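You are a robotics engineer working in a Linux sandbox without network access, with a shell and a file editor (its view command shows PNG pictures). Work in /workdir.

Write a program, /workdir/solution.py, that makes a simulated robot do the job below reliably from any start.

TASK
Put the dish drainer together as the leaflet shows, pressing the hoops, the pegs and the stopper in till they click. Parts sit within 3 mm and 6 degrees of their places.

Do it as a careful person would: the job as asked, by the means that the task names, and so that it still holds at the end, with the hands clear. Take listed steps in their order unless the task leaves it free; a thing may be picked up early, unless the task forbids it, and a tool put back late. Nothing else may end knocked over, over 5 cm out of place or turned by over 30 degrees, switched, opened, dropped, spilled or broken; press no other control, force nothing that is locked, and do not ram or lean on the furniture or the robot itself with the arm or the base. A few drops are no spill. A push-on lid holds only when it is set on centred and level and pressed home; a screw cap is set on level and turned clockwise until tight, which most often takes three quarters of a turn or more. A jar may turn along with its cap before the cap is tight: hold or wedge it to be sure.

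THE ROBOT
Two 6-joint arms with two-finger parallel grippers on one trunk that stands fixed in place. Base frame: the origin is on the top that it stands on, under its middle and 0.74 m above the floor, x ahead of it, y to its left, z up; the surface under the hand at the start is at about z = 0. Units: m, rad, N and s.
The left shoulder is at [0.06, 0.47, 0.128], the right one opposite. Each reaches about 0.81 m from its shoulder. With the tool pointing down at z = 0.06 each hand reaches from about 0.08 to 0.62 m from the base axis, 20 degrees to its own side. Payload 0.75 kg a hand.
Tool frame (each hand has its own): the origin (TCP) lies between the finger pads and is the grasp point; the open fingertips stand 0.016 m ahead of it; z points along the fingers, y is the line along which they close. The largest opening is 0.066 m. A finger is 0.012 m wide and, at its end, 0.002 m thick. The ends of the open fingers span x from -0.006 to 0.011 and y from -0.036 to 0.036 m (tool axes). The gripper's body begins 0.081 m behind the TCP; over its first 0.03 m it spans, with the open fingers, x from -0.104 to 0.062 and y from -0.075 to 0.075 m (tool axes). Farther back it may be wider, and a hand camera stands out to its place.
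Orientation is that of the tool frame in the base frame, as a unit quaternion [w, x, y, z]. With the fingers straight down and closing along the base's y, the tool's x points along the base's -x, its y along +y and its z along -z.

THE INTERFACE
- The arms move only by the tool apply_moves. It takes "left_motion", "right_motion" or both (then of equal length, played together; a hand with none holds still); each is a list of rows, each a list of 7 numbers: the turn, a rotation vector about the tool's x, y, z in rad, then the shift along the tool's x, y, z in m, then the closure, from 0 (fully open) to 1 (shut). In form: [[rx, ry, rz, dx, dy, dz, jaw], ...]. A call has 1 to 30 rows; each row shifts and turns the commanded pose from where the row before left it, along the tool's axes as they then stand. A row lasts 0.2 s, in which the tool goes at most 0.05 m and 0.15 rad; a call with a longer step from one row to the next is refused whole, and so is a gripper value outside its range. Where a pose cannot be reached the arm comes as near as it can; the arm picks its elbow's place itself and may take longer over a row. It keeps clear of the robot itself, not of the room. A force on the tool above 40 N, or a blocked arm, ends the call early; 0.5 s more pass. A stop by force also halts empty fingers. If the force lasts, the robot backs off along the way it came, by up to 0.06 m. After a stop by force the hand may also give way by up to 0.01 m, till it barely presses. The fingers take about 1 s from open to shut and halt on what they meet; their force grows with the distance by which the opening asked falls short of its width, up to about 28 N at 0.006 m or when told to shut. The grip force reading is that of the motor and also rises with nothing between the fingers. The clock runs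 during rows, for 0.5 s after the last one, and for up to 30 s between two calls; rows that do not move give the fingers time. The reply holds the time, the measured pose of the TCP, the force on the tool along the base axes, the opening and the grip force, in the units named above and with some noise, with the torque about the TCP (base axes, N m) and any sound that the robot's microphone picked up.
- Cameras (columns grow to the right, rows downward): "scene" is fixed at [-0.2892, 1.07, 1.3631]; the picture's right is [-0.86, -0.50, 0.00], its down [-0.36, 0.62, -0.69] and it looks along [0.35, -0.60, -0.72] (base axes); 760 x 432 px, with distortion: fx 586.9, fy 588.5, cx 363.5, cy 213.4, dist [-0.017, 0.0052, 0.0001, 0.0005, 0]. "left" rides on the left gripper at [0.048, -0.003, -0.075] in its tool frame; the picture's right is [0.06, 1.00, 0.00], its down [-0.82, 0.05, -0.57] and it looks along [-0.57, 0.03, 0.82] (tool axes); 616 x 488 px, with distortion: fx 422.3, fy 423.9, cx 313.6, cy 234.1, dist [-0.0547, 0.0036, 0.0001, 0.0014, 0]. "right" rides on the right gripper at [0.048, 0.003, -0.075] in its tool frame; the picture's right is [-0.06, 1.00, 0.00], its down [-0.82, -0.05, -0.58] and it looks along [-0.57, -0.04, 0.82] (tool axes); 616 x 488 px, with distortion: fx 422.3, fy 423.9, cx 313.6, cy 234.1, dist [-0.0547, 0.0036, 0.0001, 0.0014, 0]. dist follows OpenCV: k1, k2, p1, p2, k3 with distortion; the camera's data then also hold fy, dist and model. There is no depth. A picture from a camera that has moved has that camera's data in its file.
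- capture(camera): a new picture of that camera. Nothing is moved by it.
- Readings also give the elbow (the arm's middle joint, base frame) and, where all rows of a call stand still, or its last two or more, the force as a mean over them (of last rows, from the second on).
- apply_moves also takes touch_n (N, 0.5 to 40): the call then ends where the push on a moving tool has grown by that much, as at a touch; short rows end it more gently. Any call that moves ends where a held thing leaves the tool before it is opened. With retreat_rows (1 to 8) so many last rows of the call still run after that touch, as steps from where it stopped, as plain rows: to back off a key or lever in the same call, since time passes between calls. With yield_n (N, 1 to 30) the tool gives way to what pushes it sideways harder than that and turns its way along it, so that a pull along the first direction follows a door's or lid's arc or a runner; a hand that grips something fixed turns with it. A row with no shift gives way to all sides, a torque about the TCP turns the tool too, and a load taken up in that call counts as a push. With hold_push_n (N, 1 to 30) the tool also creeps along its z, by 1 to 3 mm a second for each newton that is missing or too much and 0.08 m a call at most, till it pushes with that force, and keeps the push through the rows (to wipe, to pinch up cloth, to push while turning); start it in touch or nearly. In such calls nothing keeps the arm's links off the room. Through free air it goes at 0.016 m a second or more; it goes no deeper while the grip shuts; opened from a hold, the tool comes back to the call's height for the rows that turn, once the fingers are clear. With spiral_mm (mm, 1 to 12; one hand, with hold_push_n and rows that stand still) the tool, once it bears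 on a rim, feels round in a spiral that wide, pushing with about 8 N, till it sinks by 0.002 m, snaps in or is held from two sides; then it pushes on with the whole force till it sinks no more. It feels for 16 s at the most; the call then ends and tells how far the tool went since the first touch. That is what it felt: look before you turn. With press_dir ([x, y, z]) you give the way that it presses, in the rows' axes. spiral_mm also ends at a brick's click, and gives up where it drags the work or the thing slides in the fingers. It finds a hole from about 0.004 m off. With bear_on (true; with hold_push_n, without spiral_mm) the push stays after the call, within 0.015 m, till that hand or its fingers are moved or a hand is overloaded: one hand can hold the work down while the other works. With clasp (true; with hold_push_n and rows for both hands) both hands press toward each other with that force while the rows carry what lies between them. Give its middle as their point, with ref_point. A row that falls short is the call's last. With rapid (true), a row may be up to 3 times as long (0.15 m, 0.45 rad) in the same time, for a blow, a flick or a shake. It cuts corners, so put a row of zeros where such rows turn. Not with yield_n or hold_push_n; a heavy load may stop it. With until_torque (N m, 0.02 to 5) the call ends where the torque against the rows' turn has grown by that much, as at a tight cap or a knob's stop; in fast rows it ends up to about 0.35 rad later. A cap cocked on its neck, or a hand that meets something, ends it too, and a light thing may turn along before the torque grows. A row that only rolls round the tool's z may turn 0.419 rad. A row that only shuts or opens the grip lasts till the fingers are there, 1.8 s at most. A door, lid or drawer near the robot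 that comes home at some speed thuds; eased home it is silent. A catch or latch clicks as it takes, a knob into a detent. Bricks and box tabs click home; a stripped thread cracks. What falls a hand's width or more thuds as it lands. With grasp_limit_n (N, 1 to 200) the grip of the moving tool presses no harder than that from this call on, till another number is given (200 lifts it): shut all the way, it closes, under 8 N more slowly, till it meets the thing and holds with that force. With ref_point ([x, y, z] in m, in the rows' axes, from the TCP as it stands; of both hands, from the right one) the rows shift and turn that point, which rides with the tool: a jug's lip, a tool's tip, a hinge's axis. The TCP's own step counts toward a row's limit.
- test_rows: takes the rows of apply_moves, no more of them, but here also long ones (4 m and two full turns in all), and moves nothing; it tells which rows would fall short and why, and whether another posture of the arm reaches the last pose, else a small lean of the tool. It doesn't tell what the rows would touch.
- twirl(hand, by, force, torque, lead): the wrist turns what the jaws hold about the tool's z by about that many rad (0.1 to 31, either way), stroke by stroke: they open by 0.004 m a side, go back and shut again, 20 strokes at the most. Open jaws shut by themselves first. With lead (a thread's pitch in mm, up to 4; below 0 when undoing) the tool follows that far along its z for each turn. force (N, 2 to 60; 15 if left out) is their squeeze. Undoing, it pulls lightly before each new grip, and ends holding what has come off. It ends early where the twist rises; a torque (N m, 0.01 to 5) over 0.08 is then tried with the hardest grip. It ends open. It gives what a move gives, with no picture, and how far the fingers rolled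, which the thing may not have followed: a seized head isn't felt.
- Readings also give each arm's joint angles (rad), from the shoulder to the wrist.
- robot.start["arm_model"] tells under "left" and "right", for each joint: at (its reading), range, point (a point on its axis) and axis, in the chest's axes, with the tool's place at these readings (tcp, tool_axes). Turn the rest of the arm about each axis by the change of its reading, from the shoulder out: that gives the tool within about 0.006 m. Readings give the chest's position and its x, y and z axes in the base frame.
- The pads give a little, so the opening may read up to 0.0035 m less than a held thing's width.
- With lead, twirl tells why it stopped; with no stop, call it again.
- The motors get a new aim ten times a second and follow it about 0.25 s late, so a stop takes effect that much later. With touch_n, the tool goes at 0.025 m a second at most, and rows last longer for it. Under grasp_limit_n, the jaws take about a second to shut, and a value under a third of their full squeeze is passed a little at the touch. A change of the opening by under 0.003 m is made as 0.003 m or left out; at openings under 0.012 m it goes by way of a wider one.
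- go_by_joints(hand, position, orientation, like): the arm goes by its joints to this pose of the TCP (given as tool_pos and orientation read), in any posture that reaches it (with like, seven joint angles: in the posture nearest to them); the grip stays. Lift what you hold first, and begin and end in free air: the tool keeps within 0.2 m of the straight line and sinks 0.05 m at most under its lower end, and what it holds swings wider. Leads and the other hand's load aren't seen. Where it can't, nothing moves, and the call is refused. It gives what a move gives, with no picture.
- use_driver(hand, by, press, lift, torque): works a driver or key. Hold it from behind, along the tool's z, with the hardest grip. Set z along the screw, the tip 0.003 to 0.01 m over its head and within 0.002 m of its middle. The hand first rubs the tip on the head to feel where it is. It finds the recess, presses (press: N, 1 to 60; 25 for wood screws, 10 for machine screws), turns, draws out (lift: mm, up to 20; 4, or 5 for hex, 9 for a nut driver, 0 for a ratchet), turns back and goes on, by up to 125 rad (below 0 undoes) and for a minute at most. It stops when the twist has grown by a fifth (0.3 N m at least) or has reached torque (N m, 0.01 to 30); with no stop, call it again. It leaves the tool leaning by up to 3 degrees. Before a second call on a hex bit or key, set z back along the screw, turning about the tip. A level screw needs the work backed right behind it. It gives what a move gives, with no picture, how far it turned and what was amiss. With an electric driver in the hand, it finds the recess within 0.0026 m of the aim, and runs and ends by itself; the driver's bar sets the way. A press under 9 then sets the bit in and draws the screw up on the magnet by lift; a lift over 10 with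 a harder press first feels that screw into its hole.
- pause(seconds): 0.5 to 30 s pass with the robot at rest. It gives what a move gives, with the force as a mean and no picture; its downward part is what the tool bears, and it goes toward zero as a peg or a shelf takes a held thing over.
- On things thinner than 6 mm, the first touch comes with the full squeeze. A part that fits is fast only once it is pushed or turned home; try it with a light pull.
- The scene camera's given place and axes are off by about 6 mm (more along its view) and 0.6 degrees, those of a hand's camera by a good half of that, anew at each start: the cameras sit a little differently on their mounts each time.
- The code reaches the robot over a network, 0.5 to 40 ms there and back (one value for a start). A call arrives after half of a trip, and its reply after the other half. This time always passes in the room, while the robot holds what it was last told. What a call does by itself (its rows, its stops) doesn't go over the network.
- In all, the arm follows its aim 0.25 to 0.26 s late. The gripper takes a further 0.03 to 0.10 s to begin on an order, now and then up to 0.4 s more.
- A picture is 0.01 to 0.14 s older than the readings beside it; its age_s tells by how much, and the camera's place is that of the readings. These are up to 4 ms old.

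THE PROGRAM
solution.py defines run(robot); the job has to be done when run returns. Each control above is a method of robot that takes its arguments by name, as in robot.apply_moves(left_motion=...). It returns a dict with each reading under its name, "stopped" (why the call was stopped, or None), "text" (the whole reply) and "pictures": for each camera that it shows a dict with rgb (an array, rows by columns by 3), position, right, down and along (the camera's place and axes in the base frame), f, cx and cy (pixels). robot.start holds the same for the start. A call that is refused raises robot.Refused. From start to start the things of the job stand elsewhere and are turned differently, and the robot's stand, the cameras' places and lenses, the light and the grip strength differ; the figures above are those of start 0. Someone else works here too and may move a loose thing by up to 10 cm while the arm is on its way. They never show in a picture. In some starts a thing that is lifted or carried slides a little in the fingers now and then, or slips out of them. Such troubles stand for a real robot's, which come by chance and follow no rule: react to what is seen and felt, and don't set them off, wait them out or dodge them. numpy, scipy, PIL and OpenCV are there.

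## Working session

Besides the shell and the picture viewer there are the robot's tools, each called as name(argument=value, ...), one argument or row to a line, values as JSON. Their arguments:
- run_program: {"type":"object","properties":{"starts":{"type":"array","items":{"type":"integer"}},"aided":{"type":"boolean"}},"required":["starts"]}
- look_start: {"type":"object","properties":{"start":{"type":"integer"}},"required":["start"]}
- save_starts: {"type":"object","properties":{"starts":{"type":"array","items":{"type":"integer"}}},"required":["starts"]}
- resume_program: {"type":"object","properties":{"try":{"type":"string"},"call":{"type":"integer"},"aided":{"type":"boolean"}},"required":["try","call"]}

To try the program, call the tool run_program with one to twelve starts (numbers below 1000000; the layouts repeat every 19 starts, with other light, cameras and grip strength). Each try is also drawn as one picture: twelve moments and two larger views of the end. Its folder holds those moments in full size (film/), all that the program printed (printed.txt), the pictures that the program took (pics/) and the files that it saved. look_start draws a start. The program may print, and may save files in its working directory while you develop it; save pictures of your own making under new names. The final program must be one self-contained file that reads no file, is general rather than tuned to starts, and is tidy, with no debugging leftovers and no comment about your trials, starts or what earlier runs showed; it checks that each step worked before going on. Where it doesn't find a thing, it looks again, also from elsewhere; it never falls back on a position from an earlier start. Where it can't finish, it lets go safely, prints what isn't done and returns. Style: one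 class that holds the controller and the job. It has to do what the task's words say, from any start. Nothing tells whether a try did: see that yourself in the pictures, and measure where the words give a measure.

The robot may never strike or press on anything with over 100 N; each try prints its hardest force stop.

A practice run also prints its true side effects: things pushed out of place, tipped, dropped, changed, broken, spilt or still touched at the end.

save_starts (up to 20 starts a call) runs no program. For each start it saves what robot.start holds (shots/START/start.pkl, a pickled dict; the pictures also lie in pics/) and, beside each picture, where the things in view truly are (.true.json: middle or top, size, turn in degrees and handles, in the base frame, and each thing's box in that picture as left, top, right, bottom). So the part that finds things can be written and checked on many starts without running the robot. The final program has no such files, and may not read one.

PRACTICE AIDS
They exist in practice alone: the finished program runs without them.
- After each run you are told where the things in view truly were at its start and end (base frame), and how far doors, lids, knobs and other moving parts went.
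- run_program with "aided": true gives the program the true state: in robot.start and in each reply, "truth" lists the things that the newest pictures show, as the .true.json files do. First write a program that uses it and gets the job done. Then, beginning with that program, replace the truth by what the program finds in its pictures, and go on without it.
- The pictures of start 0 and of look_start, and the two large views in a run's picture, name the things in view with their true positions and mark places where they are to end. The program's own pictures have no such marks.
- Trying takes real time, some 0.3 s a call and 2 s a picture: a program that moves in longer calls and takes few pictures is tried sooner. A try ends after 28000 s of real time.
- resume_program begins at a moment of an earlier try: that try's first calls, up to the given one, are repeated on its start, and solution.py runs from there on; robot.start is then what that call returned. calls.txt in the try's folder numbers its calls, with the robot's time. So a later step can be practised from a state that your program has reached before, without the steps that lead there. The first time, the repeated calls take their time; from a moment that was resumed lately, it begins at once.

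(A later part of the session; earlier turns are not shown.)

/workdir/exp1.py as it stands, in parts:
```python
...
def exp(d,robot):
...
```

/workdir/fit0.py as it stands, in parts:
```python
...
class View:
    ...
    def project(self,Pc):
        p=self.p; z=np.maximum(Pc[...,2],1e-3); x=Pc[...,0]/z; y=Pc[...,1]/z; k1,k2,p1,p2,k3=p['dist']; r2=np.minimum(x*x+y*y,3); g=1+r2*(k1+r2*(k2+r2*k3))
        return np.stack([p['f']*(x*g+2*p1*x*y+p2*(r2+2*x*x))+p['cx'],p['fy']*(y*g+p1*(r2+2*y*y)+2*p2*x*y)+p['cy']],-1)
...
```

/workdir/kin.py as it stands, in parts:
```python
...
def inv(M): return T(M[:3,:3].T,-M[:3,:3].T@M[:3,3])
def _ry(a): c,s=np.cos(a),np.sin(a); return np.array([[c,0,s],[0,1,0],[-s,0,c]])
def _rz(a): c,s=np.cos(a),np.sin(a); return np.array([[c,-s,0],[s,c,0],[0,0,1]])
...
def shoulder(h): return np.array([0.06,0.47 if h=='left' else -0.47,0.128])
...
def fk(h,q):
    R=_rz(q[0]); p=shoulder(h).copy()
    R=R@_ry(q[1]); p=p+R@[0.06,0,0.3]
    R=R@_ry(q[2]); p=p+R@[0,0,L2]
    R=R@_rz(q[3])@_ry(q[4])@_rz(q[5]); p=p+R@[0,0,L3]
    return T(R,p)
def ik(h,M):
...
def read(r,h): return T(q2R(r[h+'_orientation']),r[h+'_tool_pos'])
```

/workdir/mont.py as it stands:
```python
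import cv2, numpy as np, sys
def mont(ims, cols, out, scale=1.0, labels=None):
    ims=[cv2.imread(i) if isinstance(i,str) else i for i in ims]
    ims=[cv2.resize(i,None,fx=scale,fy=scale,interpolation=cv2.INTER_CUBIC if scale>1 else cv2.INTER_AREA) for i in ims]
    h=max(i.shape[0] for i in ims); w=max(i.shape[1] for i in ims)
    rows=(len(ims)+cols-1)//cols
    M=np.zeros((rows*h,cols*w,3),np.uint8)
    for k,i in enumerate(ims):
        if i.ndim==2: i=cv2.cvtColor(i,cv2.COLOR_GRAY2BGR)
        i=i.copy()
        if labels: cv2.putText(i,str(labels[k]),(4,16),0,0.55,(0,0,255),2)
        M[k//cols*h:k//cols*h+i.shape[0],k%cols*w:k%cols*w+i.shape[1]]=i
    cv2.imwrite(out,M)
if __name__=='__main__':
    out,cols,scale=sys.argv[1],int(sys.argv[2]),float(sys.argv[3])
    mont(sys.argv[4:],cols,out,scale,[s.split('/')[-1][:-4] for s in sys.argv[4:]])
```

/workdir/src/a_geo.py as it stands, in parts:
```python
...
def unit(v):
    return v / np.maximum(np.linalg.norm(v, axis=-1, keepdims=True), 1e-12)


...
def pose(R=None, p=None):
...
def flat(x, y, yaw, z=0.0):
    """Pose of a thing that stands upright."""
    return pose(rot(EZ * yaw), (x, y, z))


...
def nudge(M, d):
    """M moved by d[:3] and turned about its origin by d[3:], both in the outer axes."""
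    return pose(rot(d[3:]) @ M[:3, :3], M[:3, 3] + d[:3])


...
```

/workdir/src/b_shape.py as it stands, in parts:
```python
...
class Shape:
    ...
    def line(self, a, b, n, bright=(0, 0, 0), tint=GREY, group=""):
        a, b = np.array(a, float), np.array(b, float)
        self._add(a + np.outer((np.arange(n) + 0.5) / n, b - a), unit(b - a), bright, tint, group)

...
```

View /workdir/v/a.png

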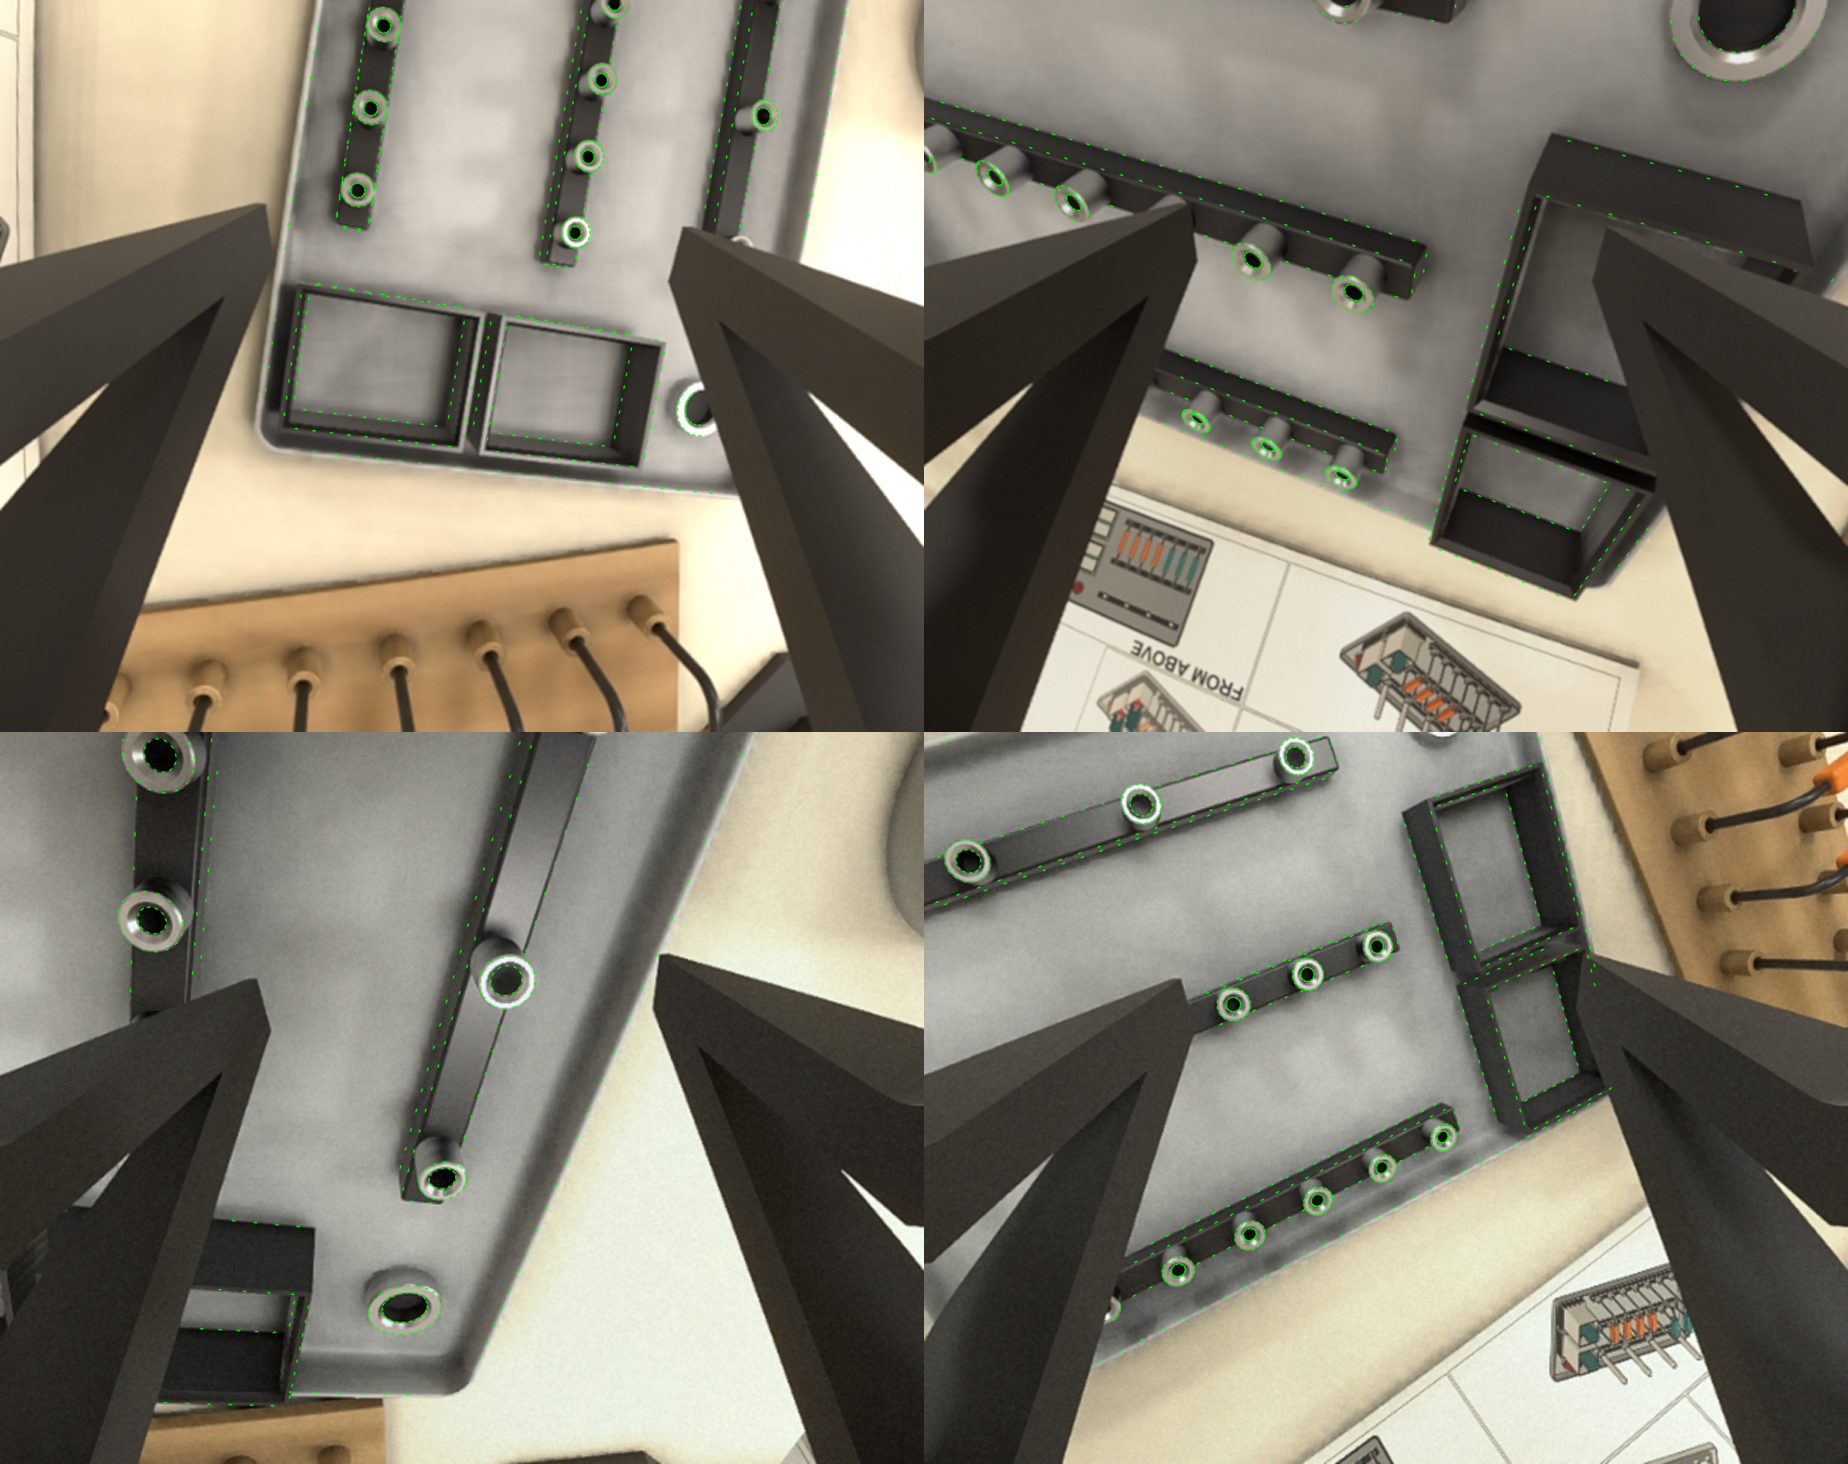

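```bash
cd /workdir; cat > an2.py <<'EOF'
from ba import *
import pickle, kin
from scipy.optimize import least_squares
np.set_printoptions(precision=2,suppress=True,linewidth=200)
L=pickle.load(open('runs/003_start6/log.pkl','rb'))
P=[p for p in L['pics'] if p['tag']=='base']; V=[View(p) for p in P]
g,Ms=pickle.load(open('Ms2.pkl','rb'))
def MOUNT(s):
    al=unit(np.array([-0.5735,s*0.0346,0.8185])); r=np.array([s*0.06,0.9982,0]); r=unit(r-al*(r@al))
    return pose(np.c_[r,np.cross(al,r),al],[0.0479,-s*0.003,-0.0748])
def chain(h,q):
    R=kin._rz(q[0]); p=kin.shoulder(h).copy(); ax=[EZ,R[:,1]]; pt=[p,p]
    R=R@kin._ry(q[1]); p=p+R@[0.06,0,0.3]; ax.append(R[:,1]); pt.append(p)
    R=R@kin._ry(q[2]); p=p+R@[0,0,0.3]; ax.append(R[:,2]); pt.append(p)
    R=R@kin._rz(q[3]); ax.append(R[:,1]); pt.append(p); R=R@kin._ry(q[4]); ax.append(R[:,2]); pt.append(p); R=R@kin._rz(q[5])
    return np.array(ax),np.array(pt),pose(R,p+R@[0,0,kin.L3])
def torque(h,q):
    ax,pt,M=chain(h,q); masses=[(1,0.8,pt[1]+0.7*(pt[2]-pt[1])),(2,0.75,pt[2]+0.6*(pt[3]-pt[2])),(4,0.1,at(M,[0,0,-0.16])),(5,0.6,at(M,[-0.012,0,-0.095]))]
    return np.array([sum(ax[j]@np.cross(c-pt[j],[0,0,-9.81*m]) for i,m,c in masses if i>=j) for j in range(6)])
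for h,s in(('left',1),('right',-1)):
    I=[i for i,p in enumerate(P) if p['cam']==h]; X=MOUNT(s)
    Q=[kin.ik(h,V[i].read@inv(X)) for i in I]; Tq=[torque(h,q) for q in Q]
    lag=[Q[k]-kin.ik(h,P[i]['cmd'][h]) for k,i in enumerate(I)]
    def res(x,mode):
        B=flat(.255+x[0],.068+x[1],83*DEG+x[2],x[21]); out=[]
        for k,i in enumerate(I):
            dq=x[3:9]+x[15:21]*Tq[k]*('c' in mode)+x[23:29]*np.tanh(Tq[k]/0.03)*('b' in mode)+x[29:35]*np.tanh(lag[k]/0.002)*('l' in mode)
            C=kin.fk(h,Q[k]+dq)@nudge(X,x[9:15]); M=Ms[i].copy(); M[:3,3]*=1+x[22]
            out.append(gap(B@inv(M),C)*np.r_[1e3,1e3,1e3,5/DEG,5/DEG,5/DEG])
        return np.r_[np.ravel(out),x[:3]/[.001,.001,.01]*.5,x[3:9]/.05*.5,x[9:15]/np.r_[.004,.004,.004,.008,.008,.008]*.5,x[15:21]/.1*.5,x[21]/.001,x[22]/.05,x[23:35]/.02*.5]
    for mode in ('','c','cb','cbl'):
        r=least_squares(res,np.zeros(35),args=(mode,),loss='soft_l1',x_scale=.01); x=r.x; e=r.fun[:6*len(I)].reshape(-1,6)/[1,1,1,5,5,5]
        print(h,mode,'rms',e.std(0),'\n  base',x[:2]*1e3,x[2]/DEG,x[21]*1e3,'scale',x[22],'off deg',x[3:9]/DEG,'mount',x[9:12]*1e3,x[12:15]/DEG,'\n  comp mrad/Nm',x[15:21]*1e3,'back',x[23:29]*1e3,'lag',x[29:35]*1e3)
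        if mode=='cb': print(np.c_[e,Tq])
EOF
time python3 an2.py
```

```text
left  rms [0.43 0.39 0.44 0.09 0.08 0.04] 
  base [ 1.44 -5.54] -0.7507391068934821 0.6479499505755886 scale -0.000995175633065333 off deg [ 0.31 -0.04  0.22 -3.24 -2.12  1.84] mount [ 0.18 -0.37 -1.8 ] [-0.09 -0.16  0.05] 
  comp mrad/Nm [ 0. -0.  0.  0.  0.  0.] back [0. 0. 0. 0. 0. 0.] lag [0. 0. 0. 0. 0. 0.]
left c rms [0.42 0.4  0.39 0.07 0.08 0.04] 
  base [ 1.44 -5.5 ] -0.7456456861656942 0.7958200545678946 scale -0.00013040765731565045 off deg [ 0.31 -0.04  1.31 -3.23 -2.12  1.83] mount [ 0.24 -0.38 -2.14] [-0.08 -0.15  0.05] 
  comp mrad/Nm [ -0.    -0.01  -5.75  -2.38  -0.8  -29.19] back [0. 0. 0. 0. 0. 0.] lag [0. 0. 0. 0. 0. 0.]
left cb rms [0.42 0.4  0.4  0.07 0.08 0.04] 
  base [ 1.44 -5.49] -0.7449882215832152 0.8011051996853741 scale -0.00012004816920841247 off deg [ 0.31 -0.03  1.09 -3.24 -2.12  1.83] mount [ 0.24 -0.38 -2.14] [-0.09 -0.15  0.05] 
  comp mrad/Nm [ -0.     0.    -5.47  -2.47   1.54 -12.08] back [-0.   -0.1   2.99  0.02 -0.39 -0.64] lag [0. 0. 0. 0. 0. 0.]
[[-0.49  0.27 -0.62  0.06 -0.03  0.01  0.    5.47  3.48  0.    0.19 -0.  ]
 [ 0.38  0.41  0.18 -0.1   0.03  0.01  0.    5.42  3.32 -0.03  0.03 -0.  ]
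 [ 0.54  0.63 -0.29 -0.03 -0.03 -0.04  0.    3.58  3.29  0.01  0.19 -0.02]
 [ 0.13  0.48 -0.26 -0.07 -0.04 -0.01  0.    5.95  3.34  0.18  0.02  0.02]
 [ 1.23  0.83  1.05 -0.11  0.24 -0.08  0.    6.65  3.18  0.06 -0.03  0.  ]
 [-0.3  -0.1  -0.29  0.04 -0.12  0.01  0.    6.09  3.22 -0.13  0.01  0.01]
 [-0.15 -0.11 -0.52  0.07 -0.02  0.06  0.    7.57  3.29 -0.1  -0.06 -0.  ]
 [-0.45  0.2   0.22 -0.11 -0.15  0.03  0.    7.67  3.39  0.31 -0.    0.  ]
 [ 0.18 -0.6   0.42 -0.07 -0.06 -0.02  0.    5.26  3.4   0.24  0.01  0.01]
 [-0.39  0.51 -0.08  0.01 -0.09 -0.    0.    6.83  3.36  0.16  0.01  0.01]
 [ 0.51  0.26  0.14  0.09  0.13 -0.04  0.    4.33  3.45  0.09  0.09 -0.01]
 [-0.07 -0.71 -0.47  0.16  0.    0.09  0.    6.65  3.12 -0.21 -0.17  0.  ]
 [-0.11 -0.38 -0.74  0.11 -0.03  0.08  0.    8.18  3.12  0.01 -0.25  0.02]
 [-0.06 -0.28  0.37 -0.03  0.03  0.03  0.    7.58  3.39  0.02  0.06 -0.01]
 [-0.47  0.15 -0.1   0.01  0.02  0.04  0.    7.98  3.19 -0.11 -0.1  -0.01]
 [ 0.57 -0.36  0.08 -0.05 -0.07  0.02  0.    5.93  3.11  0.03 -0.14  0.01]
 [ 0.18 -0.4  -0.19  0.05 -0.09  0.06  0.    3.21  3.23 -0.05  0.26 -0.02]
 [ 0.04 -0.11  0.09 -0.07  0.04 -0.03  0.    7.01  3.3  -0.07 -0.09  0.01]
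 [-0.24  0.02  0.37 -0.05 -0.11  0.05  0.    7.3   3.4   0.28  0.02 -0.01]
 [-0.23  0.19  0.16  0.04  0.02  0.01  0.    7.25  3.38 -0.03 -0.    0.  ]
 [-0.44 -0.05 -0.23  0.08  0.02  0.    0.    7.06  3.44 -0.16  0.05 -0.01]
 [-0.21 -0.24  0.12  0.03 -0.09 -0.    0.    5.53  3.34  0.07 -0.04 -0.01]]
left cbl rms [0.41 0.37 0.41 0.08 0.08 0.04] 
  base [ 1.42 -5.3 ] -0.7337324741186937 0.8534889942601404 scale 0.0001296562724462296 off deg [ 0.31 -0.07  1.46 -3.24 -2.11  1.82] mount [ 0.24 -0.35 -2.14] [-0.09 -0.15  0.05] 
  comp mrad/Nm [ 0.    0.02 -7.56 -0.79 -0.15 -8.53] back [ 0.   -0.2   3.96 -0.2   0.33 -0.57] lag [-0.26  0.23  0.47  0.18 -0.45 -0.22]
right  rms [0.41 0.36 0.43 0.07 0.1  0.07] 
  base [-0.16 -0.08] -0.4162753540114676 0.7516438664166509 scale 0.00018024813490846275 off deg [-0.47 -0.49  0.83  0.38 -0.07  3.05] mount [ 4.03  2.19 -3.69] [-0.12 -0.33  0.05] 
  comp mrad/Nm [ 0. -0.  0.  0. -0. -0.] back [0. 0. 0. 0. 0. 0.] lag [0. 0. 0. 0. 0. 0.]
right c rms [0.41 0.33 0.42 0.07 0.09 0.07] 
  base [-0.14 -0.  ] -0.41855128523479995 0.4666473939786921 scale -0.00037590390190626996 off deg [-0.47 -0.37  0.46  0.38 -0.14  3.06] mount [ 3.99  2.2  -3.62] [-0.12 -0.33  0.05] 
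  comp mrad/Nm [ -0.    -0.22   1.95   0.67   4.61 -27.82] back [0. 0. 0. 0. 0. 0.] lag [0. 0. 0. 0. 0. 0.]
right cb rms [0.41 0.33 0.42 0.07 0.1  0.07] 
  base [-0.13 -0.  ] -0.41249998127086107 0.45611194863579063 scale -0.00042724688523852647 off deg [-0.47 -0.31  0.4   0.38 -0.14  3.05] mount [ 3.98  2.2  -3.61] [-0.12 -0.33  0.05] 
  comp mrad/Nm [ -0.    -0.24   1.92  -0.49   7.4  -22.46] back [ 0.   -0.86  1.12  0.19 -0.45 -0.22] lag [0. 0. 0. 0. 0. 0.]
[[ 0.27  0.28  0.92  0.    0.02 -0.05  0.    7.38  3.39  0.13  0.   -0.01]
 [-0.46 -0.23 -0.96  0.11  0.11  0.21  0.    5.96  3.29 -0.18  0.18  0.02]
 [ 0.    0.53  0.12  0.04  0.01  0.06  0.    5.8   3.32 -0.08  0.04  0.  ]
 [-0.69  0.67  0.38 -0.04 -0.14 -0.    0.    7.49  3.49 -0.03  0.11 -0.01]
 [-0.07 -0.05  0.11  0.05 -0.02 -0.07  0.    6.63  3.52  0.15  0.13 -0.02]
 [-0.3  -0.32 -0.07 -0.01 -0.05 -0.04  0.    8.05  3.36 -0.12 -0.    0.01]
 [ 0.15 -0.51 -0.84  0.07  0.02  0.02  0.    7.73  3.48 -0.2   0.11  0.01]
 [-0.28  0.19  0.54  0.03 -0.04  0.07  0.    7.2   3.31  0.12 -0.   -0.01]
 [-0.03  0.23  0.08 -0.07  0.08  0.08  0.    6.79  3.41 -0.06  0.07  0.01]
 [ 0.58  0.13  0.29 -0.04  0.03 -0.12  0.    7.38  3.46 -0.02  0.17  0.02]
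 [ 0.17  0.05 -0.19 -0.06 -0.   -0.02  0.    8.08  3.26 -0.15 -0.06  0.02]
 [ 0.45 -0.56 -0.53  0.17  0.04  0.09  0.    5.88  3.55  0.06  0.2  -0.01]
 [ 0.24 -0.23 -0.01 -0.02  0.32  0.03  0.    7.62  3.47 -0.03  0.1   0.01]
 [-0.52  0.12 -0.2   0.1  -0.11  0.05  0.    6.2   3.46  0.03  0.16 -0.02]
 [-0.4   0.04 -0.01 -0.01 -0.16  0.    0.    8.59  3.36 -0.12 -0.02  0.01]
 [ 0.2  -0.38 -0.58  0.02  0.03  0.06  0.    6.5   3.49 -0.18  0.1   0.  ]
 [-0.54 -0.37 -0.21  0.02 -0.03 -0.02  0.    6.3   3.54 -0.06  0.16 -0.02]
 [ 0.03  0.15  0.33  0.11  0.03 -0.01  0.    7.81  3.42  0.26  0.05 -0.03]
 [ 0.02  0.35  0.16 -0.1   0.01 -0.02  0.    7.38  3.61 -0.2   0.22  0.03]
 [-0.26  0.01 -0.06  0.04 -0.03 -0.    0.    8.48  3.54  0.01  0.16  0.01]
 [ 0.74  0.28 -0.05 -0.1   0.06 -0.11  0.    8.15  3.39  0.03  0.13  0.01]
 [ 0.87 -0.37  0.12  0.05  0.12  0.06  0.    7.58  3.56 -0.24  0.16  0.03]]
right cbl rms [0.37 0.29 0.38 0.07 0.09 0.07] 
  base [-0.2  -0.19] -0.4038374977621708 0.4908167842421436 scale 0.00045352545774983546 off deg [-0.47 -0.51  0.51  0.42 -0.09  3.02] mount [ 4.05  2.18 -3.37] [-0.12 -0.33  0.05] 
  comp mrad/Nm [  0.     0.15   1.35   0.02   5.28 -27.71] back [-0.   -1.41  1.42  0.05 -0.06 -0.16] lag [-0.68  0.34 -0.29  0.82 -0.08  0.46]
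real	0m10.260s
user	0m10.111s
sys	0m0.304s
```

```bash
cd /workdir; cat > an3.py <<'EOF'
from ba import *
import pickle, kin
exec(open('an2.py').read().split("g,Ms=pickle")[1].split("\n",1)[1].split("for h,s in")[0])
np.set_printoptions(precision=3,suppress=True,linewidth=200)
L=pickle.load(open('runs/003_start6/log.pkl','rb'))
for h,s in(('left',1),('right',-1)):
    lag=[];tau=[];tg=[];dp=[];dr=[];qs=[]
    for e in L['log']:
        if e['h']!=h: continue
        r=e['r']; qc=kin.ik(h,e['cmd']); q=np.array(r[h+'_joint angles'])[[0,1,3,4,5,6]]*(np.array([-1,1,1,-1,1,-1]) if h=='left' else 1)
        ax,pt,M=chain(h,q); J=np.c_[np.cross(ax,M[:3,3]-pt),ax]
        tau.append(J@np.r_[r[h+'_wrist_force'],r[h+'_ft_torque']]); lag.append(q-qc); tg.append(torque(h,q)); d=gap(kin.read(r,h),M); dp.append(d); qs.append(q)
    lag,tau,tg,dp,qs=map(np.array,(lag,tau,tg,dp,qs))
    print(h,'pose-fk mean',dp.mean(0)*1e3,'sd',dp.std(0)*1e3)
    print(' quant',[abs(np.mean(np.exp(2j*np.pi*qs[:,j]/(2*np.pi/4096)))).round(2) for j in range(6)])
    for j in range(6):
        A=np.c_[lag[:,j],tg[:,j],np.ones(len(lag))]; c=np.linalg.lstsq(A,tau[:,j],rcond=None)[0]; print('  j',j,c,'res',(tau[:,j]-A@c).std().round(3),'tau range',np.percentile(tau[:,j],[3,97]),'lag',np.percentile(lag[:,j],[3,97])*1e3)
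    X=np.array([gap(inv(kin.read(p['r'],h))@View(p).read,MOUNT(s)) for p in L['pics'] if p['cam']==h]); print(' mount',X.mean(0)*1e3,X.std(0)*1e3)
EOF
python3 an3.py
```

```text
left pose-fk mean [-0.193  0.356  0.084  0.665 -0.34   0.781] sd [0.275 0.298 0.414 1.532 1.086 1.191]
 quant [np.float64(0.26), np.float64(0.27), np.float64(0.11), np.float64(0.17), np.float64(0.29), np.float64(0.12)]
  j 0 [40.665  0.     0.074] res 0.519 tau range [-1.087  0.912] lag [-4.866  7.294]
  j 1 [-29.437   0.061   0.306] res 0.723 tau range [-1.209  1.816] lag [-9.574 29.46 ]
  j 2 [294.652  -2.796  10.531] res 1.286 tau range [-3.131  3.536] lag [-14.95    7.575]
  j 3 [12.334 -0.267 -0.034] res 0.19 tau range [-0.381  0.277] lag [-3.195  9.459]
  j 4 [-59.262  -4.22    0.247] res 1.721 tau range [-2.393  2.717] lag [-6.531 12.571]
  j 5 [ 2.095 -0.324 -0.007] res 0.024 tau range [-0.042  0.056] lag [-7.662 12.267]
 mount [-0.054  0.316  0.175  0.808 -0.105  2.086] [0.148 0.11  0.159 1.412 1.313 0.787]
right pose-fk mean [-0.037 -0.405  0.267  0.266 -0.753 -1.185] sd [0.349 0.21  0.349 1.47  1.116 1.043]
 quant [np.float64(0.22), np.float64(0.08), np.float64(0.07), np.float64(0.62), np.float64(0.13), np.float64(0.23)]
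  j 0 [29.238  0.    -0.113] res 0.398 tau range [-0.764  0.671] lag [-3.33   6.246]
  j 1 [-27.099   0.092   0.224] res 1.154 tau range [-1.342  2.302] lag [-16.252  29.793]
  j 2 [185.098   2.069  -7.855] res 1.973 tau range [-3.714  3.92 ] lag [-11.837  17.986]
  j 3 [6.824 0.122 0.021] res 0.136 tau range [-0.22   0.324] lag [-14.461  -2.   ]
  j 4 [-132.362    2.706   -0.4  ] res 1.521 tau range [-2.673  3.095] lag [-8.256 10.074]
  j 5 [ 4.5   -0.471 -0.008] res 0.02 tau range [-0.043  0.041] lag [-3.575  8.186]
 mount [0.218 0.29  0.064 0.005 0.385 1.819] [0.158 0.156 0.132 1.382 0.863 0.594]
```

```bash
cd /workdir; cat > an4.py <<'EOF'
from ba import *
import pickle, kin
from mont import mont
exec(open('an2.py').read().split("g,Ms=pickle")[1].split("\n",1)[1].split("for h,s in")[0])
CAL={'left':(np.array([0.31,-0.04,0.22,-3.24,-2.12,1.84])*DEG,np.r_[np.array([0.18,-0.37,-1.8])*MM,np.array([-0.09,-0.16,0.05])*DEG]),
'right':(np.array([-0.47,-0.49,0.83,0.38,-0.07,3.05])*DEG,np.r_[np.array([4.03,2.19,-3.69])*MM,np.array([-0.12,-0.33,0.05])*DEG])}
CAL['left'][0][0]+=(0.75-0.42)*DEG*0+0.7*DEG
def truecam(p):
    h=p['cam']; X=MOUNT(1 if h=='left' else -1); v=View(p); q=kin.ik(h,v.read@inv(X)); return kin.fk(h,q+CAL[h][0])@nudge(X,CAL[h][1])
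def truetool(r,h): return kin.fk(h,kin.ik(h,kin.read(r,h))+CAL[h][0])
if __name__=='__main__':
    L=pickle.load(open('runs/003_start6/log.pkl','rb'))
    G=[p for p in L['pics'] if p['tag']=='grip']; ims=[]
    for i,ax in ((0,0),(5,0),(9,1),(3,1)):
        p=G[i]; v=View(p); M=inv(truecam(p))@truetool(p['r'],'right'); res=0.0003
        a=np.arange(-.12,.12,res); z=np.arange(-.2,.04,res); A,Z=np.meshgrid(a,z); P=np.zeros(A.shape+(3,)); P[...,ax]=A; P[...,2]=Z
        if ax==0: P[...,1]=0
        uv=v.project(at(M,P)).astype(np.float32); im=cv2.remap(p['rgb'],uv,None,cv2.INTER_CUBIC)[:,:,::-1]; im=(255*(im/255.)**0.6).astype(np.uint8).copy()
        for t in np.arange(-.12,.121,.02):
            x=int((t+.12)/res); cv2.line(im,(x,0),(x,800),(255,200,0) if abs(t)>1e-6 else (0,0,255),1); cv2.putText(im,'%d'%round(t*1e3),(x+2,790),0,.45,(0,0,200))
        for t in np.arange(-.2,.041,.02):
            y=int((t+.2)/res); cv2.line(im,(0,y),(800,y),(255,200,0) if abs(t)>1e-6 else (0,0,255),1); cv2.putText(im,'%d'%round(t*1e3),(2,y-2),0,.45,(0,0,200))
        ims.append(im); print(inv(M)[:3,3])
    mont(ims,2,'v/a.png')
EOF
python3 an4.py
```

```text
[ 0.01843737  0.29619328 -0.08649672]
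[-0.01678501 -0.29598603 -0.08342363]
[ 0.29603934 -0.01460505 -0.08401414]
[-0.29611595  0.01696324 -0.08401629]
```

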